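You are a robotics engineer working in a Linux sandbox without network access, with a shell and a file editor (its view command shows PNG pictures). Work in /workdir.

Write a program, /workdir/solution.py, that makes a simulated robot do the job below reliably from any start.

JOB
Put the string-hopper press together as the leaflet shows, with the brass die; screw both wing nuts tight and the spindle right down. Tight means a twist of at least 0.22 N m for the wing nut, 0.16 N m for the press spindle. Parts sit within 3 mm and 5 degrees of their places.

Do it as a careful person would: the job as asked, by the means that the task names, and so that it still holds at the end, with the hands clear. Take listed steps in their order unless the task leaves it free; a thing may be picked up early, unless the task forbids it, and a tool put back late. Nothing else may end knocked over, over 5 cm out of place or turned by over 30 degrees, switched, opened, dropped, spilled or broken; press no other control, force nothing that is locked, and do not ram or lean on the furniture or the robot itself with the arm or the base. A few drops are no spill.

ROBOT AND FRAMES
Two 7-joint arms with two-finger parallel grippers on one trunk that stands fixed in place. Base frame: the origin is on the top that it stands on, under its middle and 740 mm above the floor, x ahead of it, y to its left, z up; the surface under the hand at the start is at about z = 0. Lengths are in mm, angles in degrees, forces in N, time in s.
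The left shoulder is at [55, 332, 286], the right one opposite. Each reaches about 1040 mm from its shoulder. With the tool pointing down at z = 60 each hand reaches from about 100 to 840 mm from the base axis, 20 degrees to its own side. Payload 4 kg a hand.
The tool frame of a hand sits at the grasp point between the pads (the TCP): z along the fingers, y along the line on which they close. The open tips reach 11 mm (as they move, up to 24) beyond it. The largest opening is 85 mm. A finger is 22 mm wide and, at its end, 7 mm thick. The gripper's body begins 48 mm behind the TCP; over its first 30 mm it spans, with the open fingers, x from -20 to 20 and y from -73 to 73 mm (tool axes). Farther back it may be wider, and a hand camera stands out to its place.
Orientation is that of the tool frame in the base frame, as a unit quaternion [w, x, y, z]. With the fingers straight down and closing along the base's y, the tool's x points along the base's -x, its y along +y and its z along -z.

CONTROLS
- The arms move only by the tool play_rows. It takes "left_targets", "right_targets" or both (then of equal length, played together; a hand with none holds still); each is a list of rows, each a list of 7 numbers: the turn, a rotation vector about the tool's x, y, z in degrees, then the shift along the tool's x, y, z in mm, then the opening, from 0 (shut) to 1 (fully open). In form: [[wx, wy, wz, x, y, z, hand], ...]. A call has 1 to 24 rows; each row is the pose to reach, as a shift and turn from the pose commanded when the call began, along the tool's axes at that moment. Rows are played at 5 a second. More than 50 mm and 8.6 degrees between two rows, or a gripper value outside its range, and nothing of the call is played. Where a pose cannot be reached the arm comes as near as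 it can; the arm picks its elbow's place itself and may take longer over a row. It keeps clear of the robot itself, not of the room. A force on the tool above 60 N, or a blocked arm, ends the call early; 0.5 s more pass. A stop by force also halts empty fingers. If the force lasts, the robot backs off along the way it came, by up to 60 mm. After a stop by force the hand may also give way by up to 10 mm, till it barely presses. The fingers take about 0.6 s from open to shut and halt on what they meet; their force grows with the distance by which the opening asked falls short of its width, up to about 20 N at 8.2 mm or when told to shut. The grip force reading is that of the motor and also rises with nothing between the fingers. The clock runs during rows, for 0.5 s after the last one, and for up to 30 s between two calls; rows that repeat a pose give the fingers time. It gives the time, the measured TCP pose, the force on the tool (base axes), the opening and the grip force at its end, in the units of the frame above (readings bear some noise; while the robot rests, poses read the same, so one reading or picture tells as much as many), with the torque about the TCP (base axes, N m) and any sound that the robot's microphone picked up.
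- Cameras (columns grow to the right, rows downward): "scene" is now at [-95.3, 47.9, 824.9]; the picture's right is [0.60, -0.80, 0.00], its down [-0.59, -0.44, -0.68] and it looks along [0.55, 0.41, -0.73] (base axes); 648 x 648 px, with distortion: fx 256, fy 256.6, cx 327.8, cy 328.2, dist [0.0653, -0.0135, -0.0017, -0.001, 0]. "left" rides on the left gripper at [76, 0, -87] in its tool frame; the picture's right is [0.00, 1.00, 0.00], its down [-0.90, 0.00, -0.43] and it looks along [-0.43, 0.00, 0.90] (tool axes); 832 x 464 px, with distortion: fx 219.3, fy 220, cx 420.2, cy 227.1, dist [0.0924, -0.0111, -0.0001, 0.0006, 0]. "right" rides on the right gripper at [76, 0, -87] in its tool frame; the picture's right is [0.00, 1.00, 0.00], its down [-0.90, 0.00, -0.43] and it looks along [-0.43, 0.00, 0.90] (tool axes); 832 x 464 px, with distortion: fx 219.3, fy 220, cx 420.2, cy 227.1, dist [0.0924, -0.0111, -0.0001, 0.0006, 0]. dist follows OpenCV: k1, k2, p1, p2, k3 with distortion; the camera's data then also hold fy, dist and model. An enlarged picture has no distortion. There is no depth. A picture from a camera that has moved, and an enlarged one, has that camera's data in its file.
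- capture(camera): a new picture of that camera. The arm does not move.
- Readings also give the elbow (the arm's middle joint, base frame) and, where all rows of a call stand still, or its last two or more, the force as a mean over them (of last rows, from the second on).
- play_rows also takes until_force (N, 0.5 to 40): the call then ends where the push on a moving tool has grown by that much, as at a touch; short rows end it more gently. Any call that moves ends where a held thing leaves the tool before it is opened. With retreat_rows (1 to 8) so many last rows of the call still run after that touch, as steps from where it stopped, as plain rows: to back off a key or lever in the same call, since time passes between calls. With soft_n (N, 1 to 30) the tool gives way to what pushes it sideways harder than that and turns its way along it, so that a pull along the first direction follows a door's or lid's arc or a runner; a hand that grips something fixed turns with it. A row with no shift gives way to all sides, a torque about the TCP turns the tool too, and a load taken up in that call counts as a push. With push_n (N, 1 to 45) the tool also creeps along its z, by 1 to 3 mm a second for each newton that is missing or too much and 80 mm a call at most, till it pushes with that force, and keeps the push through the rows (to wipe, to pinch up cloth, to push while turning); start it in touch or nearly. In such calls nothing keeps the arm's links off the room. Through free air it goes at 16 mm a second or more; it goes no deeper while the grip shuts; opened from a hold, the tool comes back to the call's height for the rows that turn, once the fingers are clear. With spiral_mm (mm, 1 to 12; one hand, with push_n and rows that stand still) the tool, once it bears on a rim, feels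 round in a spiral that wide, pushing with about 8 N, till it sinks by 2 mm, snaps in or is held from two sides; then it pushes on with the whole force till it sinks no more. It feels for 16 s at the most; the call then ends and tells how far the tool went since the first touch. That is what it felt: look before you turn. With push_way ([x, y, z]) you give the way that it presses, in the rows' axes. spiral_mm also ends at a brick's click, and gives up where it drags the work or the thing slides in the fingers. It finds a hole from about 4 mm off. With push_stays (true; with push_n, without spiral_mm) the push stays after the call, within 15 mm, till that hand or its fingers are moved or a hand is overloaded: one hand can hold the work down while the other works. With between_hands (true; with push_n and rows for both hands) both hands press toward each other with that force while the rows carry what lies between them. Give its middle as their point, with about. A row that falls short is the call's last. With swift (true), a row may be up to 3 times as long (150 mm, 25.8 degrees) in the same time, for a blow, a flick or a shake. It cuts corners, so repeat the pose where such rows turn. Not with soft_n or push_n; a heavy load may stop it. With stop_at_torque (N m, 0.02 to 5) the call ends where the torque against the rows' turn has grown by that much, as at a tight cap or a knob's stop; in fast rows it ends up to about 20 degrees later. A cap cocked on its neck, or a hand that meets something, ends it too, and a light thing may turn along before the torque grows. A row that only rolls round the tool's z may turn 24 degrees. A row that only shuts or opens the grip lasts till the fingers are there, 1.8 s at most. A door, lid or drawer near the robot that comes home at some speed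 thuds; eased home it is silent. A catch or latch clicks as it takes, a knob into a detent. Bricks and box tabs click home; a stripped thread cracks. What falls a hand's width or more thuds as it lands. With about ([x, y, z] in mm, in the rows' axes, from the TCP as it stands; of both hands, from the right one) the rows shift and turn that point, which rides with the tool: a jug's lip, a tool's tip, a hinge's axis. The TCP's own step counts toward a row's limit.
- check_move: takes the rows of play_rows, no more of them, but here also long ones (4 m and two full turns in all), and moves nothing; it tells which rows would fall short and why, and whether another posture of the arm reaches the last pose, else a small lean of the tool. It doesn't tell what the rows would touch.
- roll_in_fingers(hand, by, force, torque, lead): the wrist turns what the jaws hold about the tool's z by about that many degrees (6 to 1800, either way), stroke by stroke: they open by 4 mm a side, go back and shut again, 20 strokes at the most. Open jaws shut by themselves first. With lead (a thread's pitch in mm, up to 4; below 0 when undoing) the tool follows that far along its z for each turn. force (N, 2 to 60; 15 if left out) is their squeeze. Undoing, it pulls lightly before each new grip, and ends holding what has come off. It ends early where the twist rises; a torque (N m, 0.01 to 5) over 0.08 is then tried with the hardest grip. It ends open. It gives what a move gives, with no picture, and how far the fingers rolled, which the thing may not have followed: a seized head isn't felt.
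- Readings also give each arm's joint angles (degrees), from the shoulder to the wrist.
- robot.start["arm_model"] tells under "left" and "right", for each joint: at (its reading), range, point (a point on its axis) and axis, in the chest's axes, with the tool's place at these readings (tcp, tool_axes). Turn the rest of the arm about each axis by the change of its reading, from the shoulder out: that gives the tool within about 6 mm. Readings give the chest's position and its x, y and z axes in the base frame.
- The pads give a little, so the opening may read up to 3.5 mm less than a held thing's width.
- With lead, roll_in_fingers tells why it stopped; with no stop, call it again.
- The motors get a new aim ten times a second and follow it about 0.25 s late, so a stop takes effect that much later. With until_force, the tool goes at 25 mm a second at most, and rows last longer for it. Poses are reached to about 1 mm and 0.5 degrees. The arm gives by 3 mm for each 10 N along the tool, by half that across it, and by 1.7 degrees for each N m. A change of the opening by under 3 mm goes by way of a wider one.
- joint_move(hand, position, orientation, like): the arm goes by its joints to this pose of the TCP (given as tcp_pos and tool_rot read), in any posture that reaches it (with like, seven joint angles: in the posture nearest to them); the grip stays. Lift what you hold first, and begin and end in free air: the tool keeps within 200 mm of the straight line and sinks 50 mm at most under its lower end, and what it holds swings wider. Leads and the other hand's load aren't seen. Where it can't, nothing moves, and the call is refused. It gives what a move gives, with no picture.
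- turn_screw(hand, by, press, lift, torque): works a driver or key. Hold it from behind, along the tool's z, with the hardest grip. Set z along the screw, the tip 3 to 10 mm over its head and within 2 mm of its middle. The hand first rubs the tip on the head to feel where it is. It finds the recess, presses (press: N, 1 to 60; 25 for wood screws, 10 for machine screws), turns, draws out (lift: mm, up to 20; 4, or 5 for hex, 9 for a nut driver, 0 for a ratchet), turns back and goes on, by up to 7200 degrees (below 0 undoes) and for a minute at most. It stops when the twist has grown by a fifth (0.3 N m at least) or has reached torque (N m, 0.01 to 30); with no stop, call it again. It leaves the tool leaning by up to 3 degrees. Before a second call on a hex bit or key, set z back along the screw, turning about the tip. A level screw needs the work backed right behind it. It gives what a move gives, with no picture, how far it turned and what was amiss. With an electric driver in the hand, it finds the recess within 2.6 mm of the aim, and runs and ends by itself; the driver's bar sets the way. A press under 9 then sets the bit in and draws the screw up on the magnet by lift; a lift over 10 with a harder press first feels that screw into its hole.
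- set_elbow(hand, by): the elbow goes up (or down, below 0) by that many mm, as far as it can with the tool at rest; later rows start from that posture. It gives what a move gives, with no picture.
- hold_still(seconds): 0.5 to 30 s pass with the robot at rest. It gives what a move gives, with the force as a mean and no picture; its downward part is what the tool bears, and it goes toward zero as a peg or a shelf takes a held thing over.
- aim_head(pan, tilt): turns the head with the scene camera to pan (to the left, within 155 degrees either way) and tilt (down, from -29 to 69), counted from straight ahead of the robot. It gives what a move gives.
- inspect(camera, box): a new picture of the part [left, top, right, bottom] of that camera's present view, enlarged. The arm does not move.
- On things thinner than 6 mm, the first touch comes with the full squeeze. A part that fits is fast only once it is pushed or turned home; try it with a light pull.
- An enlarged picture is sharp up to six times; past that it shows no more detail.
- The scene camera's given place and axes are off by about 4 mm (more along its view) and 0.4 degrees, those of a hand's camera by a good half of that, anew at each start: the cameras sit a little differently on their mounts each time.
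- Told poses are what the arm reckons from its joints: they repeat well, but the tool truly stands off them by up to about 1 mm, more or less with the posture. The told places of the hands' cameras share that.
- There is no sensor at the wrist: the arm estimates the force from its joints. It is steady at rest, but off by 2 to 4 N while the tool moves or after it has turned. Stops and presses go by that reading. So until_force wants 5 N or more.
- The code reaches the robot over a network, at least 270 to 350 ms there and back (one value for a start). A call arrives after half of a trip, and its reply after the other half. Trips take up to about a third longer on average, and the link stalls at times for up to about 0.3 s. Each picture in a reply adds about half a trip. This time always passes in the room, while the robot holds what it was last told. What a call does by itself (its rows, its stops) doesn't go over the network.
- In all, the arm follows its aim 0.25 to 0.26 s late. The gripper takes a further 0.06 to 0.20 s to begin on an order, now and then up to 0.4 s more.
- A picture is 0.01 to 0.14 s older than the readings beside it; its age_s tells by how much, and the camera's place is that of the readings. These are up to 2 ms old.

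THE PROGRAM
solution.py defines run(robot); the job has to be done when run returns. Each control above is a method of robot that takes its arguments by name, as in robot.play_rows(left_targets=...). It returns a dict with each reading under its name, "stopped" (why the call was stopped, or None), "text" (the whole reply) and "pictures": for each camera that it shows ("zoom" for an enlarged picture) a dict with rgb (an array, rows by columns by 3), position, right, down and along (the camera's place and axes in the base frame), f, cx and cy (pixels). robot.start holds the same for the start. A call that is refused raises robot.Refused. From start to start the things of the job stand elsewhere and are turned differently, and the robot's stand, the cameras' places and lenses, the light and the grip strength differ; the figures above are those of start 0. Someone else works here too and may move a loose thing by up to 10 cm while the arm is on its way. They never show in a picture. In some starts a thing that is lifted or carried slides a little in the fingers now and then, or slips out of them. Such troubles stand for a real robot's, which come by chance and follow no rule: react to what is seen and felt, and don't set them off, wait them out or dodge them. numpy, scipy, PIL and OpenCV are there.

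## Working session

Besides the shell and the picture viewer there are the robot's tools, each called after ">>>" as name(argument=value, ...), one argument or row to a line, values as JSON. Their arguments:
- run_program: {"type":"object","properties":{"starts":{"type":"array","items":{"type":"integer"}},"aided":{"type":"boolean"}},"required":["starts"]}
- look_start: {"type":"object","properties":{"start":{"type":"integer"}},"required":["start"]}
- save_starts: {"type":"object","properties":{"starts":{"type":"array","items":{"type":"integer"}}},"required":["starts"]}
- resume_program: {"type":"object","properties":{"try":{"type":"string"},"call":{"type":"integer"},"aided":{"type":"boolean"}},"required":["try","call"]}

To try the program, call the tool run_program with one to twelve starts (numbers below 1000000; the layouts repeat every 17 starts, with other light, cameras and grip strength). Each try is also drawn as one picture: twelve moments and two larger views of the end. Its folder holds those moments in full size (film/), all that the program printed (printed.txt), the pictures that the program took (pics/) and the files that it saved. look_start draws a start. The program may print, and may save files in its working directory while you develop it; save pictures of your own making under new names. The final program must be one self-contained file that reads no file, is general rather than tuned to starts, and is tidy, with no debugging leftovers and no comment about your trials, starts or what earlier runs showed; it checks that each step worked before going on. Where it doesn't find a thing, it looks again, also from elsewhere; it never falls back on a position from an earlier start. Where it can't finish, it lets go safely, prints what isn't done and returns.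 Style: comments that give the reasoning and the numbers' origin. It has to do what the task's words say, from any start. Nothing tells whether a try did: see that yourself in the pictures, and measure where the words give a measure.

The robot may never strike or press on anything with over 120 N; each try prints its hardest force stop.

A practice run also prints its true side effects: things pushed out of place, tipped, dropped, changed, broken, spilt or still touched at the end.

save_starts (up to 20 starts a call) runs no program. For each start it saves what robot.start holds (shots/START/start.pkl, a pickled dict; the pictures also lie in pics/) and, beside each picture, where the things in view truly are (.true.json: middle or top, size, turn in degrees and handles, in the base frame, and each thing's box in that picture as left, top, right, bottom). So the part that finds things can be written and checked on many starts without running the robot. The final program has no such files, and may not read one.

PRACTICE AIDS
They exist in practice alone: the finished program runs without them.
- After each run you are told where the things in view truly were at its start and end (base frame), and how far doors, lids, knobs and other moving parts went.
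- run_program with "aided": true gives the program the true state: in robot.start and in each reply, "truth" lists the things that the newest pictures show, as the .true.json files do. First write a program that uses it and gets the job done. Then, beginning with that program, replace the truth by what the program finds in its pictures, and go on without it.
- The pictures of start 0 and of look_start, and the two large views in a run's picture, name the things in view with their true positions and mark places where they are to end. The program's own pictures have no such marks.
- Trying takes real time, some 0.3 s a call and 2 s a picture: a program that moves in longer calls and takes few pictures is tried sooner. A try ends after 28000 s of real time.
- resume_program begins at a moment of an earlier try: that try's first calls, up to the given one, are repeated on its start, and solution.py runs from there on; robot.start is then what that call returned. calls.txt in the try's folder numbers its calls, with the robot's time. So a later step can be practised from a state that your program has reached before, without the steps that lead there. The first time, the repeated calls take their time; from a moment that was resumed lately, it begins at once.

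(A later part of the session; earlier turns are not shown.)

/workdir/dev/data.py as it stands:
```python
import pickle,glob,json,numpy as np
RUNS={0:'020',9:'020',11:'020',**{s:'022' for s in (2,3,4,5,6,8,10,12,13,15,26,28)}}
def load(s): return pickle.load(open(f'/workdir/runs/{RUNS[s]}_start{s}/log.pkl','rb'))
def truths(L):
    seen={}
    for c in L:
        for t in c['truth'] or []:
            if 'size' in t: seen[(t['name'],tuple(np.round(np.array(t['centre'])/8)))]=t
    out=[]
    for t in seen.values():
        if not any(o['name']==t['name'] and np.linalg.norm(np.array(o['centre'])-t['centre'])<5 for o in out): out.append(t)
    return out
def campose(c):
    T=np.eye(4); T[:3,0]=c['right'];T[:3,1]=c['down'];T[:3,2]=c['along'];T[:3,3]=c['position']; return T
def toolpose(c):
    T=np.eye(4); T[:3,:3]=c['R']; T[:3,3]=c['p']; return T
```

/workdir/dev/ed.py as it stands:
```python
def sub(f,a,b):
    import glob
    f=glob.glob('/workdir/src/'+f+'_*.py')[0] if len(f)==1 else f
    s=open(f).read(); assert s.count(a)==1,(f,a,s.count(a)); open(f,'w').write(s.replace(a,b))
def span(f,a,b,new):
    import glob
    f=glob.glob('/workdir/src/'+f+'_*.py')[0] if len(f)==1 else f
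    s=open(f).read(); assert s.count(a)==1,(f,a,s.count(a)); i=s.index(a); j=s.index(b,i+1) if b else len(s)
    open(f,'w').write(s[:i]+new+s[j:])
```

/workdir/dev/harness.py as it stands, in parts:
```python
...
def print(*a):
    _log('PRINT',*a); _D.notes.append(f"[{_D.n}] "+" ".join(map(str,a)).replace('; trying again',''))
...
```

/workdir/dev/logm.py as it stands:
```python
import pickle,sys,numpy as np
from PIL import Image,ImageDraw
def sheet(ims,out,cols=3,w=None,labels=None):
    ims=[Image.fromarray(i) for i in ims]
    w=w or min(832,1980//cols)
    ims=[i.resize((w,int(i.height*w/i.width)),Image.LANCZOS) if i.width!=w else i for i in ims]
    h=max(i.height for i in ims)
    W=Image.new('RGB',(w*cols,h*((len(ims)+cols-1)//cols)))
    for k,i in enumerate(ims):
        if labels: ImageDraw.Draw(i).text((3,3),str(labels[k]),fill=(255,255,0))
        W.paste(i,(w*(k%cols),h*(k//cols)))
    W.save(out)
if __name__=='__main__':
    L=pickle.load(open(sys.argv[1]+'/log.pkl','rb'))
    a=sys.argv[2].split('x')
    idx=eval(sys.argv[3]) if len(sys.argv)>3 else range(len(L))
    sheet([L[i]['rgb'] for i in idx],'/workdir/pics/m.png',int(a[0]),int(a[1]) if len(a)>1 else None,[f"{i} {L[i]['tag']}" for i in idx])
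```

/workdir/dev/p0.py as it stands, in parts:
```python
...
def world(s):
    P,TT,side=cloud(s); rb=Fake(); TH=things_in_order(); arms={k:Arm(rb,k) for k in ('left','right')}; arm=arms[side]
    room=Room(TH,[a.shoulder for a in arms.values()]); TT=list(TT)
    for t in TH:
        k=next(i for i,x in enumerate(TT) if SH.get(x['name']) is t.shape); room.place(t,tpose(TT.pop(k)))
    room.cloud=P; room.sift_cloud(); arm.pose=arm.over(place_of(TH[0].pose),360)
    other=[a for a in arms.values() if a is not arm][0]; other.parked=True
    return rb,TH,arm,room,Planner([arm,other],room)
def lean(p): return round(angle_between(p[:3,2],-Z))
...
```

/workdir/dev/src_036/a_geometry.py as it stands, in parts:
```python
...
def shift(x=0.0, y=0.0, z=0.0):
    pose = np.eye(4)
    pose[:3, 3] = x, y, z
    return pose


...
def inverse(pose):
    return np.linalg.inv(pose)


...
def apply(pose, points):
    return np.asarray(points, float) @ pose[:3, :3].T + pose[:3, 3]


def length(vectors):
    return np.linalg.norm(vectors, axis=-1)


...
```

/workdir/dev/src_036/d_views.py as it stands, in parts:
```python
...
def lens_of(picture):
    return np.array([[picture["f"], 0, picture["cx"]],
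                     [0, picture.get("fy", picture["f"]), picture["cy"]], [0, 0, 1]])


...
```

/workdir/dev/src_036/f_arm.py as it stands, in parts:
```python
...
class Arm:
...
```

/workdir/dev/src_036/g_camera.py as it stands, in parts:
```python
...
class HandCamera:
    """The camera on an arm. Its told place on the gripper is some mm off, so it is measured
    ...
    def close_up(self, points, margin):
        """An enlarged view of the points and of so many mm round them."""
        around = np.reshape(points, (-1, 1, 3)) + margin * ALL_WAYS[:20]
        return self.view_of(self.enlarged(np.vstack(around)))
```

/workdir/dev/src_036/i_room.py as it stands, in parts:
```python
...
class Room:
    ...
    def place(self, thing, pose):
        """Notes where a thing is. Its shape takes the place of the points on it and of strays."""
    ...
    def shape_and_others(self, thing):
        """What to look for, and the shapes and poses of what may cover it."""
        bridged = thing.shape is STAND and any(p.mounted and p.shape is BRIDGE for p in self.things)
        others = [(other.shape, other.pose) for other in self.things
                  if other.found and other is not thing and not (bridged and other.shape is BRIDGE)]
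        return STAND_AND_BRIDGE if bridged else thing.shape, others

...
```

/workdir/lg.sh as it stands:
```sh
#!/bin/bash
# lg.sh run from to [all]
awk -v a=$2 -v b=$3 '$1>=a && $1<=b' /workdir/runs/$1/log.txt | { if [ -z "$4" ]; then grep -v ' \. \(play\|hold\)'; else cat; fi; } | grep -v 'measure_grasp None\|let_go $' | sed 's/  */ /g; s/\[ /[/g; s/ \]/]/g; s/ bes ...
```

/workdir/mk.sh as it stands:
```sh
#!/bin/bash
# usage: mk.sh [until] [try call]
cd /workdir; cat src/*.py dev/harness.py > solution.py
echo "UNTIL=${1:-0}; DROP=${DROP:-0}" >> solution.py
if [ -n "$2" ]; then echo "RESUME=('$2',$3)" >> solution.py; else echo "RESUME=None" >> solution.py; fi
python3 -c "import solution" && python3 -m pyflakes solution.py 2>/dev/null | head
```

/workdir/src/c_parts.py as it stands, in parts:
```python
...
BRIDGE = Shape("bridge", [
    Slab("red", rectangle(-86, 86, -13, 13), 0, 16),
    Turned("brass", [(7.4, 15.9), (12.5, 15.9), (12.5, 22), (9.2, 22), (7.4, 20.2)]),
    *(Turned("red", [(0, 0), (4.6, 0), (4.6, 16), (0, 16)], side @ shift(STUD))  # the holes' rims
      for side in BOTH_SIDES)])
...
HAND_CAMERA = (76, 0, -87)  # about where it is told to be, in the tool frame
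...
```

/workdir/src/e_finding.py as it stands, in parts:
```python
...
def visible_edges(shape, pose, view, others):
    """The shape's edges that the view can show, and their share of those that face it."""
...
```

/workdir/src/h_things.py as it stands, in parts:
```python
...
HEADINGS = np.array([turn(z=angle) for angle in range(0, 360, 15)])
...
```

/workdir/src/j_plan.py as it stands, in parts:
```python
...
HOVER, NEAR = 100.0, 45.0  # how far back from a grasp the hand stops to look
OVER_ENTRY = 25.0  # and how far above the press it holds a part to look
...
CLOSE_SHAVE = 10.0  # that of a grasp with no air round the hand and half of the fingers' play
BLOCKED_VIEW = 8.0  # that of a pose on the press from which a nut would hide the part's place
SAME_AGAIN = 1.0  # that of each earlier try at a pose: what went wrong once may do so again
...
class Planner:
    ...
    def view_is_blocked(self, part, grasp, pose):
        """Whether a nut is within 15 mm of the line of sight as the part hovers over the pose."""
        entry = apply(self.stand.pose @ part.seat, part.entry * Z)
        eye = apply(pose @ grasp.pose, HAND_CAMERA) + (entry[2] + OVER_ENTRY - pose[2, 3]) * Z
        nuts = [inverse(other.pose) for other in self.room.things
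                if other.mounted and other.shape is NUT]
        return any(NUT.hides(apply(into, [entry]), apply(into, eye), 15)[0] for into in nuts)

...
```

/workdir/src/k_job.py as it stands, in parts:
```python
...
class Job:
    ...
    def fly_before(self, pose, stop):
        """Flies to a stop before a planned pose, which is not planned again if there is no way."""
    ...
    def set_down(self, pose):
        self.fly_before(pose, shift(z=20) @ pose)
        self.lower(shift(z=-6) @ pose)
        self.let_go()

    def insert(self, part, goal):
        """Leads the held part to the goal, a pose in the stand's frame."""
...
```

```bash
cd /workdir; cat > dev/b1.py <<'EOF'
from p0 import *
rb,TH,arm,room,pl=world(0)
class R2(Fake):
    def inspect(self,camera,box):
        pic=self.start['pictures'][camera]; K=lens_of(pic); d=np.array(pic['dist'],float)
        l,t,r,b=box
        c=cv2.undistortPoints(np.array([[[l,t]],[[r,b]]],float),K,d).reshape(2,2)
        w=800; f=w/(c[1,0]-c[0,0]); h=int(f*(c[1,1]-c[0,1]))
        cam=arm.pose@hc.told_mount
        return {'pictures':{'zoom':dict(rgb=np.zeros((h,w,3),np.uint8),f=f,cx=-c[0,0]*f,cy=-c[0,1]*f,position=cam[:3,3],right=cam[:3,0],down=cam[:3,1],along=cam[:3,2])}}
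arm=Arm(R2(),'left'); hc=HandCamera(arm)
st=TH[0]
for part in TH[1:]:
    out=[]
    for gi,g in enumerate(part.grasps):
        pose=st.pose@part.seat@shift(z=part.entry+OVER_ENTRY)
        if (pose@g.pose)[2,2]>0.1: continue
        ns=[]
        for tn in (HEADINGS[::3] if part.shape is not BRIDGE else HEADINGS[:1]):
            arm.pose=pose@tn@g.pose; arm.width=g.width
            shape,others=room.shape_and_others(st); others.append((part.shape,pose@tn))
            v=hc.close_up(apply(st.pose@part.seat,part.entry*Z),part.shape.radius+25)
            e,seen=visible_edges(shape,st.pose,v,others); ns.append(len(e))
        eye=apply(g.pose,HAND_CAMERA)
        out.append(f'{gi}:w{g.width:.0f} l{lean(g.pose)} eye{eye.round().astype(int)} n{min(ns)}-{max(ns)}')
    print(part.name); print(' | '.join(o for o in out if part.shape is BRIDGE or int(o.split(' n')[1].split('-')[0])<150))
    part.mounted=True; room.place(part,st.pose@part.seat)
EOF
cd dev; python3 b1.py
```

```text
brass die
2:w58 l15 eye[97  0 94] n140-205 | 9:w58 l75 eye[-76   0 119] n33-69 | 10:w58 l75 eye[115   0 -28] n102-176 | 11:w58 l90 eye[-100    0   94] n14-35 | 12:w58 l90 eye[100   0 -58] n8-212 | 24:w58 l90 eye[100   0 -73] n6-207 | 25:w58 l90 eye[-100    0   79] n2-62
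barrel
3:w51 l30 eye[ 19   0 166] n137-199 | 5:w51 l45 eye[-15   0 166] n93-169 | 7:w51 l60 eye[-47   0 158] n94-113 | 8:w51 l60 eye[123   0  26] n139-203 | 9:w51 l75 eye[-77   0 140] n12-56 | 10:w51 l75 eye[117   0  -7] n110-222 | 11:w51 l90 eye[-102    0  115] n3-37 | 12:w51 l90 eye[102   0 -37] n51-187 | 24:w51 l90 eye[102   0 -59] n26-233 | 25:w51 l90 eye[-102    0   93] n1-22
piston
5:w24 l45 eye[-17   0 199] n113-256 | 7:w24 l60 eye[-50   0 189] n58-96 | 8:w24 l60 eye[126   0  58] n82-146 | 9:w24 l75 eye[-80   0 171] n0-20 | 10:w24 l75 eye[120   0  24] n28-100 | 11:w24 l90 eye[-105    0  145] n0-4 | 12:w24 l90 eye[105   0  -7] n10-100 | 13:w24 l45 eye[-17   0 165] n129-236 | 15:w24 l60 eye[-50   0 155] n51-92 | 16:w24 l60 eye[126   0  24] n139-237 | 17:w24 l75 eye[-80   0 137] n0-32 | 18:w24 l75 eye[120   0 -10] n41-158 | 19:w24 l90 eye[-105    0  111] n0-29 | 20:w24 l90 eye[105   0 -41] n12-112 | 32:w44 l90 eye[103   0 -72] n48-133 | 33:w44 l90 eye[-103    0   80] n15-43
bridge
0:w26 l0 eye[ 76   0 114] n99-99 | 1:w26 l15 eye[ 49   0 132] n92-92 | 2:w26 l15 eye[98  0 93] n189-189 | 3:w26 l30 eye[ 18   0 142] n44-44 | 4:w26 l30 eye[114   0  66] n157-157 | 5:w26 l45 eye[-17   0 143] n20-20 | 6:w26 l45 eye[124   0  35] n145-145 | 14:w26 l0 eye[ 92   0 114] n121-121 | 15:w26 l0 eye[-60   0 114] n100-100 | 16:w26 l15 eye[ 65   0 132] n85-85 | 17:w26 l15 eye[-82   0  93] n74-74 | 18:w26 l15 eye[114   0  93] n189-189 | 19:w26 l15 eye[-33   0 132] n97-97 | 20:w26 l30 eye[ 34   0 142] n36-36 | 21:w26 l30 eye[-98   0  66] n42-42 | 22:w26 l30 eye[130   0  66] n236-236 | 23:w26 l30 eye[ -2   0 142] n63-63 | 24:w26 l45 eye[ -1   0 143] n14-14 | 25:w26 l45 eye[-108    0   35] n42-42 | 26:w26 l45 eye[140   0  35] n204-204 | 27:w26 l45 eye[ 33   0 143] n26-26 | 28:w25 l0 eye[  0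  76 129] n493-493 | 29:w25 l15 eye[  0  49 148] n382-382 | 30:w25 l15 eye[  0  98 109] n502-502 | 31:w25 l30 eye[  0  18 158] n163-163 | 32:w25 l30 eye[  0 114  82] n425-425 | 33:w25 l45 eye[  0 -17 158] n89-89 | 34:w25 l45 eye[  0 124  51] n307-307 | 35:w25 l60 eye[  0 -50 149] n70-70 | 36:w25 l60 eye[  0 126  17] n130-130 | 37:w25 l75 eye[  0 -80 130] n7-7 | 38:w25 l75 eye[  0 120 -16] n108-108 | 39:w25 l90 eye[   0 -105  104] n0-0 | 40:w25 l90 eye[  0 105 -48] n92-92 | 41:w16 l90 eye[ 102 -104    8] n250-250 | 42:w16 l90 eye[ -50 -104    8] n204-204 | 43:w16 l90 eye[  75 -123    8] n248-248 | 44:w16 l90 eye[-72 -84   8] n157-157 | 45:w16 l90 eye[  44 -133    8] n239-239 | 46:w16 l90 eye[-88 -57   8] n141-141 | 47:w16 l90 eye[   9 -133    8] n215-215 | 48:w16 l90 eye[-99 -25   8] n128-128 | 49:w16 l90 eye[153   8   8] n249-249 | 50:w16 l90 eye[  77 -123    8] n314-314 | 51:w16 l90 eye[146  42   8] n208-208 | 52:w16 l90 eye[ 107 -105    8] n310-310 | 53:w16 l90 eye[131  73   8] n250-250 | 54:w16 l90 eye[131 -79   8] n255-255 | 55:w16 l90 eye[102 104   8] n263-263 | 56:w16 l90 eye[-50 104   8] n211-211 | 57:w16 l90 eye[ 75 123   8] n262-262 | 58:w16 l90 eye[-72  84   8] n151-151 | 59:w16 l90 eye[ 44 133   8] n262-262 | 60:w16 l90 eye[-88  57   8] n136-136 | 61:w16 l90 eye[  9 133   8] n229-229 | 62:w16 l90 eye[-99  25   8] n124-124 | 63:w16 l90 eye[153  -8   8] n250-250 | 64:w16 l90 eye[ 77 123   8] n307-307 | 65:w16 l90 eye[146 -42   8] n211-211 | 66:w16 l90 eye[107 105   8] n219-219 | 67:w16 l90 eye[131 -73   8] n258-258 | 68:w16 l90 eye[131  79   8] n248-248
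wing nut
0:w19 l0 eye[ 76   0 114] n74-329 | 1:w19 l15 eye[ 49   0 132] n85-249 | 2:w19 l15 eye[98  0 93] n70-359 | 3:w19 l30 eye[ 18   0 142] n68-143 | 4:w19 l30 eye[114   0  66] n59-344 | 5:w19 l45 eye[-17   0 142] n40-157 | 6:w19 l45 eye[125   0  35] n69-244 | 7:w19 l60 eye[-51   0 133] n30-231 | 8:w19 l60 eye[127   0   1] n80-188 | 9:w19 l75 eye[-81   0 115] n44-207 | 10:w19 l75 eye[120   0 -32] n45-159 | 11:w19 l90 eye[-105    0   88] n38-155 | 12:w19 l90 eye[105   0 -64] n51-113 | 13:w19 l0 eye[ 69  31 114] n131-277 | 14:w19 l15 eye[ 44  20 132] n109-231 | 15:w19 l15 eye[90 40 93] n95-256 | 16:w19 l30 eye[ 16   7 142] n95-137 | 17:w19 l30 eye[104  46  66] n87-276 | 18:w19 l0 eye[ 69 -31 114] n135-285 | 19:w19 l15 eye[ 44 -20 132] n125-226 | 20:w19 l15 eye[ 90 -40  93] n100-254 | 21:w19 l30 eye[ 16  -7 142] n102-137 | 22:w19 l30 eye[104 -46  66] n86-278 | 23:w42 l0 eye[  0  76 122] n84-318 | 24:w42 l15 eye[  0  49 141] n101-274 | 25:w42 l15 eye[  0  98 102] n74-338 | 26:w42 l30 eye[  0  19 151] n132-177 | 27:w42 l30 eye[  0 113  75] n61-351 | 28:w42 l45 eye[  0 -16 151] n89-174 | 29:w42 l45 eye[  0 123  44] n63-246 | 30:w42 l60 eye[  0 -49 142] n53-253 | 31:w42 l60 eye[  0 125  11] n80-214 | 32:w42 l75 eye[  0 -79 125] n57-232 | 33:w42 l75 eye[  0 118 -22] n79-157 | 34:w42 l90 eye[   0 -103   99] n50-193 | 35:w42 l90 eye[  0 103 -53] n49-118 | 36:w42 l90 eye[-20 103 -57] n67-162 | 37:w42 l90 eye[-20 103  95] n59-158 | 38:w42 l75 eye[-24 121 -30] n75-236 | 39:w42 l75 eye[-16  83 117] n74-235 | 42:w42 l60 eye[-25 131   0] n80-244 | 43:w42 l60 eye[-11  56 132] n56-294 | 46:w42 l45 eye[-26 131  35] n87-298 | 47:w42 l45 eye[ -5  26 142] n65-200 | 50:w42 l30 eye[-24 123  68] n76-309 | 51:w42 l30 eye[  1  -7 144] n135-177 | 54:w42 l15 eye[-20 105  98] n83-292 | 55:w42 l15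 eye[  8 -39 137] n100-250 | 58:w42 l0 eye[-16  80 122] n108-319 | 59:w42 l0 eye[ 13 -69 122] n104-321 | 62:w42 l90 eye[ 20 103 -57] n65-156 | 63:w42 l90 eye[ 20 103  95] n59-161 | 64:w42 l75 eye[ 24 121 -30] n74-230 | 65:w42 l75 eye[ 16  83 117] n74-240 | 68:w42 l60 eye[ 25 131   0] n80-246 | 69:w42 l60 eye[ 11  56 132] n55-299 | 72:w42 l45 eye[ 26 131  35] n85-294 | 73:w42 l45 eye[  5  26 142] n69-202 | 76:w42 l30 eye[ 24 123  68] n78-306 | 77:w42 l30 eye[ -1  -7 144] n137-181 | 80:w42 l15 eye[ 20 105  98] n81-296 | 81:w42 l15 eye[ -8 -39 137] n109-252 | 84:w42 l0 eye[ 16  80 122] n103-329 | 85:w42 l0 eye[-13 -69 122] n99-319 | 88:w41 l90 eye[  0 101  95] n50-185 | 89:w41 l90 eye[  0 101 -57] n49-115 | 92:w41 l75 eye[  0  80 117] n59-246 | 93:w41 l75 eye[  0 119 -30] n50-158 | 96:w41 l60 eye[  0  53 132] n56-294 | 97:w41 l60 eye[  0 129   0] n79-187 | 100:w41 l45 eye[  0  22 142] n89-198 | 101:w41 l45 eye[  0 130  35] n71-233 | 104:w41 l30 eye[  0 -11 144] n127-173 | 105:w41 l30 eye[  0 121  68] n59-312 | 108:w41 l15 eye[  0 -44 137] n108-272 | 109:w41 l15 eye[  0 103  98] n70-335 | 112:w41 l0 eye[  0 -74 122] n84-309 | 113:w41 l0 eye[  0  78 122] n82-316 | 122:w41 l91 eye[  0 108  86] n53-198 | 123:w41 l91 eye[  0 106 -66] n52-110 | 126:w41 l76 eye[  0  87 110] n63-280 | 127:w41 l76 eye[  0 124 -37] n0-106 | 130:w41 l61 eye[  0  59 129] n57-298 | 131:w41 l61 eye[  0 133  -4] n79-179 | 134:w41 l46 eye[  0  28 140] n78-208 | 135:w41 l46 eye[  0 133  31] n77-221 | 138:w41 l31 eye[  0  -6 143] n138-192 | 139:w41 l31 eye[  0 124  65] n60-288 | 151:w41 l90 eye[  0 103 -62] n51-113 | 152:w41 l90 eye[   0 -103   90] n52-203
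wing nut
0:w19 l0 eye[ 76   0 114] n74-326 | 1:w19 l15 eye[ 49   0 132] n79-246 | 2:w19 l15 eye[98  0 93] n70-362 | 3:w19 l30 eye[ 18   0 142] n71-155 | 4:w19 l30 eye[114   0  66] n59-315 | 5:w19 l45 eye[-17   0 142] n37-149 | 6:w19 l45 eye[125   0  35] n68-243 | 7:w19 l60 eye[-51   0 133] n32-231 | 8:w19 l60 eye[127   0   1] n78-174 | 9:w19 l75 eye[-81   0 115] n42-206 | 10:w19 l75 eye[120   0 -32] n48-163 | 11:w19 l90 eye[-105    0   88] n38-154 | 12:w19 l90 eye[105   0 -64] n52-112 | 13:w19 l0 eye[ 69  31 114] n125-282 | 14:w19 l15 eye[ 44  20 132] n112-228 | 15:w19 l15 eye[90 40 93] n84-283 | 16:w19 l30 eye[ 16   7 142] n98-144 | 17:w19 l30 eye[104  46  66] n80-297 | 18:w19 l0 eye[ 69 -31 114] n131-286 | 19:w19 l15 eye[ 44 -20 132] n131-229 | 20:w19 l15 eye[ 90 -40  93] n88-268 | 21:w19 l30 eye[ 16  -7 142] n106-147 | 22:w19 l30 eye[104 -46  66] n80-286 | 23:w42 l0 eye[  0  76 122] n83-318 | 24:w42 l15 eye[  0  49 141] n97-272 | 25:w42 l15 eye[  0  98 102] n71-342 | 26:w42 l30 eye[  0  19 151] n124-169 | 27:w42 l30 eye[  0 113  75] n61-336 | 28:w42 l45 eye[  0 -16 151] n86-168 | 29:w42 l45 eye[  0 123  44] n64-243 | 30:w42 l60 eye[  0 -49 142] n53-253 | 31:w42 l60 eye[  0 125  11] n79-179 | 32:w42 l75 eye[  0 -79 125] n58-238 | 33:w42 l75 eye[  0 118 -22] n77-160 | 34:w42 l90 eye[   0 -103   99] n51-191 | 35:w42 l90 eye[  0 103 -53] n49-120 | 36:w42 l90 eye[-20 103 -57] n63-172 | 37:w42 l90 eye[-20 103  95] n59-158 | 38:w42 l75 eye[-24 121 -30] n73-219 | 39:w42 l75 eye[-16  83 117] n73-242 | 42:w42 l60 eye[-25 131   0] n80-222 | 43:w42 l60 eye[-11  56 132] n55-305 | 46:w42 l45 eye[-26 131  35] n84-273 | 47:w42 l45 eye[ -5  26 142] n67-213 | 50:w42 l30 eye[-24 123  68] n77-292 | 51:w42 l30 eye[  1  -7 144] n137-188 | 54:w42 l15 eye[-20 105  98] n76-307 | 55:w42 l15 eye[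  8 -39 137] n112-253 | 58:w42 l0 eye[-16  80 122] n107-330 | 59:w42 l0 eye[ 13 -69 122] n106-320 | 62:w42 l90 eye[ 20 103 -57] n68-144 | 63:w42 l90 eye[ 20 103  95] n59-149 | 64:w42 l75 eye[ 24 121 -30] n75-208 | 65:w42 l75 eye[ 16  83 117] n74-238 | 68:w42 l60 eye[ 25 131   0] n81-207 | 69:w42 l60 eye[ 11  56 132] n67-300 | 72:w42 l45 eye[ 26 131  35] n86-287 | 73:w42 l45 eye[  5  26 142] n60-206 | 76:w42 l30 eye[ 24 123  68] n77-298 | 77:w42 l30 eye[ -1  -7 144] n134-184 | 80:w42 l15 eye[ 20 105  98] n76-299 | 81:w42 l15 eye[ -8 -39 137] n96-252 | 84:w42 l0 eye[ 16  80 122] n99-329 | 85:w42 l0 eye[-13 -69 122] n95-331 | 88:w41 l90 eye[  0 101  95] n50-181 | 89:w41 l90 eye[  0 101 -57] n49-118 | 92:w41 l75 eye[  0  80 117] n60-243 | 93:w41 l75 eye[  0 119 -30] n48-162 | 96:w41 l60 eye[  0  53 132] n57-286 | 97:w41 l60 eye[  0 129   0] n78-174 | 100:w41 l45 eye[  0  22 142] n90-195 | 101:w41 l45 eye[  0 130  35] n73-232 | 104:w41 l30 eye[  0 -11 144] n125-175 | 105:w41 l30 eye[  0 121  68] n59-277 | 108:w41 l15 eye[  0 -44 137] n101-270 | 109:w41 l15 eye[  0 103  98] n68-340 | 112:w41 l0 eye[  0 -74 122] n83-317 | 113:w41 l0 eye[  0  78 122] n81-319 | 122:w41 l91 eye[  0 108  86] n53-196 | 123:w41 l91 eye[  0 106 -66] n52-112 | 126:w41 l76 eye[  0  87 110] n64-276 | 127:w41 l76 eye[  0 124 -37] n0-106 | 130:w41 l61 eye[  0  59 129] n58-293 | 131:w41 l61 eye[  0 133  -4] n78-169 | 134:w41 l46 eye[  0  28 140] n76-206 | 135:w41 l46 eye[  0 133  31] n75-217 | 138:w41 l31 eye[  0  -6 143] n137-196 | 139:w41 l31 eye[  0 124  65] n59-263 | 151:w41 l90 eye[  0 103 -62] n51-112 | 152:w41 l90 eye[   0 -103   90] n52-202
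spindle
3:w18 l30 eye[ 18   0 216] n89-180 | 5:w18 l45 eye[-17   0 216] n44-72 | 6:w18 l45 eye[125   0 108] n147-267 | 7:w18 l60 eye[-51   0 206] n17-46 | 8:w18 l60 eye[127   0  75] n99-152 | 9:w18 l75 eye[-81   0 188] n8-15 | 10:w18 l75 eye[120   0  41] n60-85 | 11:w18 l90 eye[-105    0  162] n2-8 | 12:w18 l90 eye[105   0  10] n0-18 | 13:w13 l60 eye[  0 -51 145] n27-114 | 14:w13 l60 eye[  0 127  14] n108-231 | 15:w13 l75 eye[  0 -81 127] n36-80 | 16:w13 l75 eye[  0 120 -20] n22-174 | 17:w13 l90 eye[   0 -105  101] n37-60 | 18:w13 l90 eye[  0 105 -51] n35-160 | 19:w18 l90 eye[  97 -105   81] n143-243 | 22:w18 l90 eye[-77 -84  81] n122-214 | 25:w18 l90 eye[   4 -134   81] n113-231 | 36:w18 l90 eye[ -97 -105   81] n147-255 | 37:w18 l90 eye[ 77 -84  81] n119-207 | 43:w18 l90 eye[104 -26  81] n147-196 | 44:w18 l90 eye[  -4 -134   81] n120-236
```

```bash
cd /workdir; cat runs/0{2,3}*/log.txt | grep "measure_stand ->" | sed 's/.* m\([0-9.]*\) s\([0-9.]*\) .*/\1 \2/' | python3 -c "
import sys,numpy as np
a=np.array([list(map(float,l.split())) for l in sys.stdin if len(l.split())==2])
for lo,hi in ((0,.001),(.001,.03),(.03,.05),(.05,.08),(.08,.12),(.12,.2),(.2,1.1)):
    b=a[(a[:,1]>=lo)&(a[:,1]<hi)]
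    if len(b): print(lo,hi,len(b),np.percentile(b[:,0],[0,5,50]).round(2),(b[:,0]<.42).sum())
"; ./lg.sh 039_start114 765 830 | grep -v "refused\|checkpoint\|recover\|change_to\|search\|put wing" | cut -c1-200
```

```text
0 0.001 5 [0. 0. 0.] 5
0.03 0.05 1 [0.5 0.5 0.5] 0
0.05 0.08 2 [0.68 0.68 0.69] 0
0.08 0.12 2 [0.58 0.6  0.74] 0
0.12 0.2 30 [0.51 0.53 0.82] 0
0.2 1.1 456 [0.48 0.56 0.65] 0
 765 1198.8 recognise -> wing nut True [462.1 329.1 -1.4] h9.6 l0.5 m0.74 s1.00 p107 n20 | true [462. 330. 12.] y-171.0 t0 err [-0.3 -0.8 -1.9]
 768 1203.7 recognise -> wing nut True [462. 329. -1.6] h8.8 l0.1 m0.72 s1.00 p104 n20 | true [462. 330. 12.] y-171.0 t0 err [0. -0.9 -1.3]
 771 1209.8 next_move -> left w19 c0.0 [462.3 328.4 26.] h8.7 l179.6 => [353.1 564.2 217.5] h131.4 l179.6 True
 771 1209.8 insert wing nut
 773 1215.7 PRINT wing nut: stopped in row 7 (left hand): the held thing left the tool; the commanded pose is now the measured one; trying again
 778 1221.1 recognise -> wing nut True [457.2 373.5 -0.3] h142.3 l0.3 m0.73 s1.00 p99 n31 | true [457. 374. 12.] y142.0 t0 err [-0. -0.5 -1.1]
 780 1221.1 next_move -> left w19 c0.0 [457.3 373.6 26.3] h-37.7 l179.7 => [352.7 563.6 216.5] h131.5 l180.0 True
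 780 1221.1 pick wing nut w19 [457.3 373.6 26.3] h-37.7 l179.7
 785 1231.2 recognise -> wing nut True [457. 374. -0.1] h142.3 l0.7 m0.73 s1.00 p109 n20 | true [457. 374. 12.] y142.0 t0 err [0.2 -0. 0.4]
 788 1236.1 recognise -> wing nut True [457.2 373.8 -0.3] h142.4 l1.1 m0.75 s1.00 p114 n20 | true [457. 374. 12.] y142.0 t0 err [0.4 -0.1 -0.1]
 791 1242.2 next_move -> left w19 c0.0 [456.7 373.8 26.9] h-37.7 l178.9 => [353.7 563.5 217.1] h131.4 l179.7 True
 791 1242.2 insert wing nut
 798 1256.6 measure_grasp -> moved [0. -0. 0.] [-0. -0. 0.] [353.5 564.4 217.9] h-50.6 l8.9 m0.47 s0.82 p37 n2 | true [354. 564. 230.] y-58.0 t1 err [0. -1.4 0.1]
 798 1256.6 PRINT wing nut: it has shifted in the fingers; trying again
 801 1259.9 next_move -> left w19 c0.0 [456.7 373.8 26.9] h-37.7 l178.9 => [353.7 563.5 217.1] h131.4 l179.7 True
 801 1259.9 insert wing nut
 805 1265.2 measure_grasp -> moved [0. -0. 0.] [-0. -0. 0.] [353.5 563.7 217.4] h-51.4 l3.8 m0.50 s0.82 p41 n2 | true [354. 564. 230.] y-59.0 t1 err [-1. -1. -0.3]
 805 1265.2 PRINT wing nut: it has shifted in the fingers; trying again
 808 1268.5 next_move -> left w19 c0.0 [456.7 373.8 26.9] h-37.7 l178.9 => [353.7 563.5 217.1] h131.4 l179.7 True
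 808 1268.5 insert wing nut
 812 1273.5 measure_grasp -> moved [0. -0. 0.] [-0. -0. 0.] [352.6 563.9 217.] h-51.1 l6.1 m0.52 s0.82 p46 n2 | true [353. 564. 229.] y-59.0 t0 err [-0.4 -1.4 0.2]
 812 1273.5 PRINT wing nut: it has shifted in the fingers; trying again
 828 1300.4 recognise -> wing nut True [458.1 373.2 -0.1] h119.1 l0.2 m0.70 s1.00 p97 n19 | true [459. 374. 12.] y119.0 t0 err [-0.8 -0.8 0.3]
 830 1300.4 next_move -> left w19 c0.0 [458.2 373.2 26.5] h-60.9 l179.8 => [352.7 563.6 216.5] h131.5 l180.0 True
 830 1300.4 pick wing nut w19 [458.2 373.2 26.5] h-60.9 l179.8
```

```bash
cd /workdir; cp -r src dev/src_039; python3 - <<'EOF'
import sys; sys.path.insert(0,'dev')
from ed import *
sub('k','''        self.fly_before(pose, shift(z=20) @ pose)
''','''        self.fly_before(pose, shift(z=NEAR) @ pose)  # a part that has slid touches down early
''')
sub('j','''        """Whether a nut is within 15 mm of the line of sight as the part hovers over the pose."""
''','''        """Whether the camera can't see the part's place as it hovers over the pose: from right
        above, the bridge and the fingers cover it; or a nut is within 15 mm of the line of sight."""
''')
sub('j','''        nuts = [inverse(other.pose)''','''        if part.shape is BRIDGE:
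            return length((eye - entry)[:2]) < 40
        nuts = [inverse(other.pose)''')
sub('j','''BLOCKED_VIEW = 8.0  # that of a pose on the press from which a nut would hide the part's place''','''BLOCKED_VIEW = 8.0  # that of a pose on the press from which the part's place can't be seen''')
sub('j','''        above, the bridge and the fingers cover it; or a nut is within 15 mm of the line of sight."""''','''        above, bridge and fingers cover it; or a nut is within 15 mm of the line of sight."""''')
EOF
cat src/*.py | awk 'length>100'; ./mk.sh 0 039_start114 521
```

```text
(no output)
```

>>> resume_program(
  try="039_start114",
  call=521,
  aided=true,
)

```text
start 114: the program ran to its end; ended at 1903 s after 467 calls; force stops 0; side effects: none; picture: runs/040_start114/film.png
truly, at the start (base frame, mm): press stand middle [402.0, 511.0, 97.0], turned -47.0 degrees; brass die middle [213.0, 527.0, 8.0], turned 129.0 degrees; press barrel middle [471.0, 631.0, 28.0], turned 167.0 degrees; wooden piston middle [560.0, 694.0, 36.0], turned -98.0 degrees; press bridge middle [450.0, 326.0, 11.0], turned -130.0 degrees; wing nut middle [298.0, 412.0, 12.0], turned 136.0 degrees; wing nut middle [192.0, 453.0, 12.0], turned -72.0 degrees; press spindle middle [346.0, 208.0, 13.0], turned 61.0 degrees; leaflet middle [252.0, -122.0, 133.0], turned -136.0 degrees; spindle holder middle [318.0, 325.0, 26.0], turned -135.0 degrees; star die middle [626.0, 548.0, 8.0], turned 45.0 degrees; leaflet middle [672.0, 283.0, 133.0], turned -133.0 degrees; brown mailer tuck flap middle [166.0, 4.0, 2.0], turned to -0.0 degrees (shut 90.0, open 0.0); brown mailer left lid wing middle [184.0, 137.0, 2.0], turned to 0.0 degrees (shut 90.0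, open 0.0); brown mailer lid middle [108.0, 62.0, 2.0], turned to -0.0 degrees (shut 90.0, open 0.0); lotus knob middle [665.0, 714.0, 27.0], turned 45.0 degrees
truly, at the end (base frame, mm): press stand middle [401.0, 508.0, 97.0], turned -49.0 degrees; brass die middle [401.0, 508.0, 74.0], turned 59.0 degrees; press barrel middle [400.0, 507.0, 97.0], turned 126.0 degrees; wooden piston middle [401.0, 507.0, 105.0], turned 24.0 degrees; press bridge middle [400.0, 509.0, 180.0], turned -48.0 degrees; wing nut middle [449.0, 454.0, 197.0], turned 49.0 degrees; wing nut middle [353.0, 562.0, 197.0], turned -83.0 degrees; press spindle middle [400.0, 509.0, 188.0], turned -168.0 degrees; spindle holder middle [318.0, 325.0, 26.0], turned -135.0 degrees; leaflet middle [252.0, -122.0, 133.0], turned -136.0 degrees; star die middle [626.0, 548.0, 8.0], turned 45.0 degrees; leaflet middle [672.0, 283.0, 133.0], turned -133.0 degrees
truly, parts that move: brown mailer tuck flap turns from 90 (shut) to 0 (open) degrees: -0 at the start, -0 to -0 on the way, -0 at the end; brown mailer left lid wing turns from 90 (shut) to 0 (open) degrees: 0 at the start, 0 to 0 on the way, 0 at the end; brown mailer lid turns from 90 (shut) to 0 (open) degrees: -0 at the start, -0 to -0 on the way, -0 at the end; brown mailer left inner wall turns from 90 (shut) to 0 (open) degrees: 0 at the start, 0 to 0 on the way, 0 at the end; brown mailer left wall top turns from 90 (shut) to 0 (open) degrees: 0 at the start, 0 to 0 on the way, 0 at the end; brown mailer left back ear turns from 90 (shut) to 0 (open) degrees: 0 at the start, 0 to 0 on the way, 0 at the end; brown mailer left outer wall turns from 90 (shut) to 0 (open) degrees: -0 at the start, -0 to -0 on the way, -0 at the end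; brown mailer left front ear turns from 90 (shut) to 0 (open) degrees: -0 at the start, -0 to -0 on the way, -0 at the end
[569] bridge: it is not where it was | [583] bridge: it is not where it was | [988] The press is put together and tight. cpu 110 mem 159
```

```bash
cd /workdir; cat src/a_geometry.py | sed -n 1,45p; sed -n 110,217p src/e_finding.py; cat dev/harness.py | head -5
```

```text
"""Puts the string-hopper press together in the order of its leaflet: brass die, barrel, piston,
bridge, two wing nuts, spindle.

Each part is described once, as a few solids. The hand's camera finds it by its colour and then
fits its edges, which gives its pose to about a millimetre. Whatever else stands on the table is
known only as points in space, and is kept clear of. A planner picks the arm, the grasp and the way
through the air, and sets a part down for a new grasp if it lies badly.

Nothing is taken on trust. A part is looked at before it is taken, in the hand, and on the press,
and a screw is turned until the wrist feels its torque. If a part has been moved or has slipped
out, it is searched for and the job goes on from what is seen.
"""
import itertools
from collections import namedtuple
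from contextlib import suppress
from copy import copy
from functools import cache, cached_property

import cv2
import numpy as np
from scipy.spatial import ConvexHull, KDTree
from scipy.spatial.transform import Rotation

# ---------------------------------------------------------------------------------------------
# Poses: 4 x 4 matrices. Lengths in mm, angles in degrees.
# ---------------------------------------------------------------------------------------------

X, Z = np.eye(3)[[0, 2]]


def shift(x=0.0, y=0.0, z=0.0):
    pose = np.eye(4)
    pose[:3, 3] = x, y, z
    return pose


def turn(x=0.0, y=0.0, z=0.0):
    """The pose that turns by this rotation vector."""
    pose = np.eye(4)
    pose[:3, :3] = cv2.Rodrigues(np.radians([x, y, z]))[0]
    return pose


def turn_of(pose):
    """The rotation vector of a pose, or of each in a stack of poses."""
    """So many of the points, each as far as can be from those before it."""
    chosen, gaps = [], length(points - points.mean(0))
    for _ in range(count):
        chosen.append(points[gaps.argmax()])
        gaps = np.minimum(gaps, length(points - chosen[-1]))
    return np.array(chosen)


ALL_WAYS = spread_out(unit(TRIAL_MOVES[1:, :3]), 50)


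@cache
def colour_probes(shape):
    """The shape's main colour, points on that, and the facets of a hull a little outside it."""
    colour = max(HUES, key=list(shape.materials).count)
    skin = shape.skin[shape.materials == colour]
    hull = ConvexHull(skin[(skin @ ALL_WAYS.T).argmax(0)] + (2 + shape.radius / 15) * ALL_WAYS)
    return colour, spread_out(skin, 48)[::-1], hull.points[hull.simplices], hull.equations[:, :3]


def coloured_middle(shape):
    return colour_probes(shape)[1].mean(0)


def guesses(shape, rest, view, around, reach, others=()):
    """Poses in which the shape would explain a patch of its colour, each with a score up to 1,
    the best first. rest: its pose at the origin, which is tried at all places and headings."""
    colour, inside, facets, normals = colour_probes(shape)
    outside, sizes = facets.mean(1), length(np.ptp(facets, axis=1))

    def likeness(places, points):
        seen = (np.float32(apply(view.projection, places))[:, None]
                + np.float32(points @ view.projection[:, :3].T))
        return sampled(view.likeness[colour], seen[..., :2] / np.maximum(seen[..., 2:], 1))

    middle = apply(rest, coloured_middle(shape))
    line = np.arange(-reach, reach + 1, min(3 + shape.radius / 20, reach / 6))
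    places = np.stack(np.meshgrid(line + around[0], line + around[1], 0.0), -1).reshape(-1, 3)
    places = places[view.shows(places + middle[2] * Z)]
    ring = along_circle(min(15, shape.radius / 2), middle[2], 10)[:, :3]
    places = places[likeness(places, ring).max(1) > 0]
    same_colour = [other for other in others if colour_probes(other[0])[0] == colour]
    places = places[~covered(places + middle[2] * Z, view.eye, same_colour, margin=4)]
    poses, scores = [], []
    headings = shape.period if abs(rest[2, 2]) > 0.999 else 360
    for angle in np.arange(0, headings or 1, 8 if shape.radius > 60 else 15):
        pose = turn(z=angle) @ shift(*-middle[:2]) @ rest
        some = places[likeness(places, apply(pose, inside[:10])).mean(1) > -0.3]
        # Of the points outside, those count that lie beside the shape as the camera sees it.
        beside = sizes * np.maximum(0.4 - abs(unit(view.eye - some) @ pose[:3, :3] @ normals.T), 0)
        score = (likeness(some, apply(pose, inside)).mean(1)
                 - np.sum(beside * likeness(some, apply(pose, outside)), 1) / beside.sum(1)) / 2
        best = np.argsort(-score)[:60 if headings else 600]
        poses += [shift(*place) @ pose for place in some[best]]
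        scores += list(score[best])
    order = np.argsort(scores)[::-1]
    return np.reshape(poses, (-1, 4, 4))[order], np.array(scores)[order]


def distinct(shape, poses, mm, degrees=180.0):
    """The numbers of the poses that differ from all earlier ones by so much."""
    middles, left = poses[:, :3] @ [*shape.middle, 1], np.arange(len(poses))
    while len(left):
        first = left[0]
        yield first
        alike = poses[left, :3, 2] @ poses[first, :3, 2]
        if shape.period:
            alike = np.minimum(alike, np.abs(poses[left, :3, 0] @ poses[first, :3, 0]))
        left = left[(length(middles[left] - middles[first]) > mm)
                    | (alike < np.cos(np.radians(degrees)) - 1e-6)]


def sightings(shape, rest, view, point, others):
    """Fits of the shape, resting like this, to what the view shows toward the point."""
    height = apply(rest, coloured_middle(shape))[2]
    around = view.eye + (point - view.eye) * (height - view.eye[2]) / (point[2] - view.eye[2])
    poses, scores = guesses(shape, rest, view, around, 15 + shape.radius / 6)
    aside, on_end = 2 + shape.radius / 30, abs(rest[2, 2]) > 0.999  # what lies may lie unevenly
    doubt = [aside, aside, 0.7, 0.3, 0.3, 5] if on_end else [aside, aside, 2, 6, 6, 6]
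    starts = list(poses[list(itertools.islice(distinct(shape, poses[scores > 0.15], 15, 20), 3))])
    if shape is BRIDGE and shape.foot(rest) > 1:  # on the red plate, only its boss stands out
        poses, scores = guesses(BOSS, rest, view, around, 120, others)
        starts += [turned_about(apply(pose, BOSS.middle), turn(z=angle), pose)
                   for pose in poses[scores > 0.15][:1] for angle in range(0, 360, 12)]
    fits = [fitted(shape, start, view, doubt, others) for start in starts]
    # A fit to a like thing of another size ends in the air or in the table.
    return [fit for fit in fits if abs(shape.foot(fit.pose) - shape.foot(rest)) < 5]


def lacks_boss(pose, view, others):
    """Whether the view has no brass where it would show the boss of a bridge in this pose. By its
    edges alone, a bridge on its side may be taken to lie the other way round."""
    points = apply(pose, BOSS.skin)
    points = points[view.shows(points) & ~covered(points, view.eye, [(BRIDGE, pose), *others])]
    brass = sampled(view.likeness["brass"], view.pixels(points)) > 0
    return len(brass) >= 10 and brass.mean() < 0.2  # shade and gloss leave 0.4 or more


def leaning_sightings(shape, pose, rest, view, others):
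    """Fits round a poor one: the thing may lean on something, or rest otherwise than thought."""
    turned = turn(z=heading(pose[:, 0])) @ rest
    rested = shift(*apply(pose, shape.middle) - apply(turned, shape.middle)) @ turned
    starts = [rested @ shift(shape.radius * along) for along in (0, -0.12, 0.12, -0.24, 0.24)]
    fits = [fitted(shape, start, view, [3, 3, 4, 7, 7, 5], others) for start in (pose, *starts)]
    return [fit for fit in fits if fit.seen > MOSTLY_SEEN
            and abs(shape.foot(fit.pose) - shape.foot(pose)) < 2 + shape.radius / 8]




# ======== development harness (not part of the final program) ========
import os, pickle, time, traceback, builtins, resource
np.set_printoptions(precision=1, suppress=True, linewidth=220)
```

```bash
cd /workdir; cat src/*.py > solution.py; python3 -m pyflakes solution.py; python3 -c "import solution"; cp solution.py dev/clean_041.py; wc solution.py
```

```text
 1836 11817 95801 solution.py
python3.13: No module named pyflakes
```

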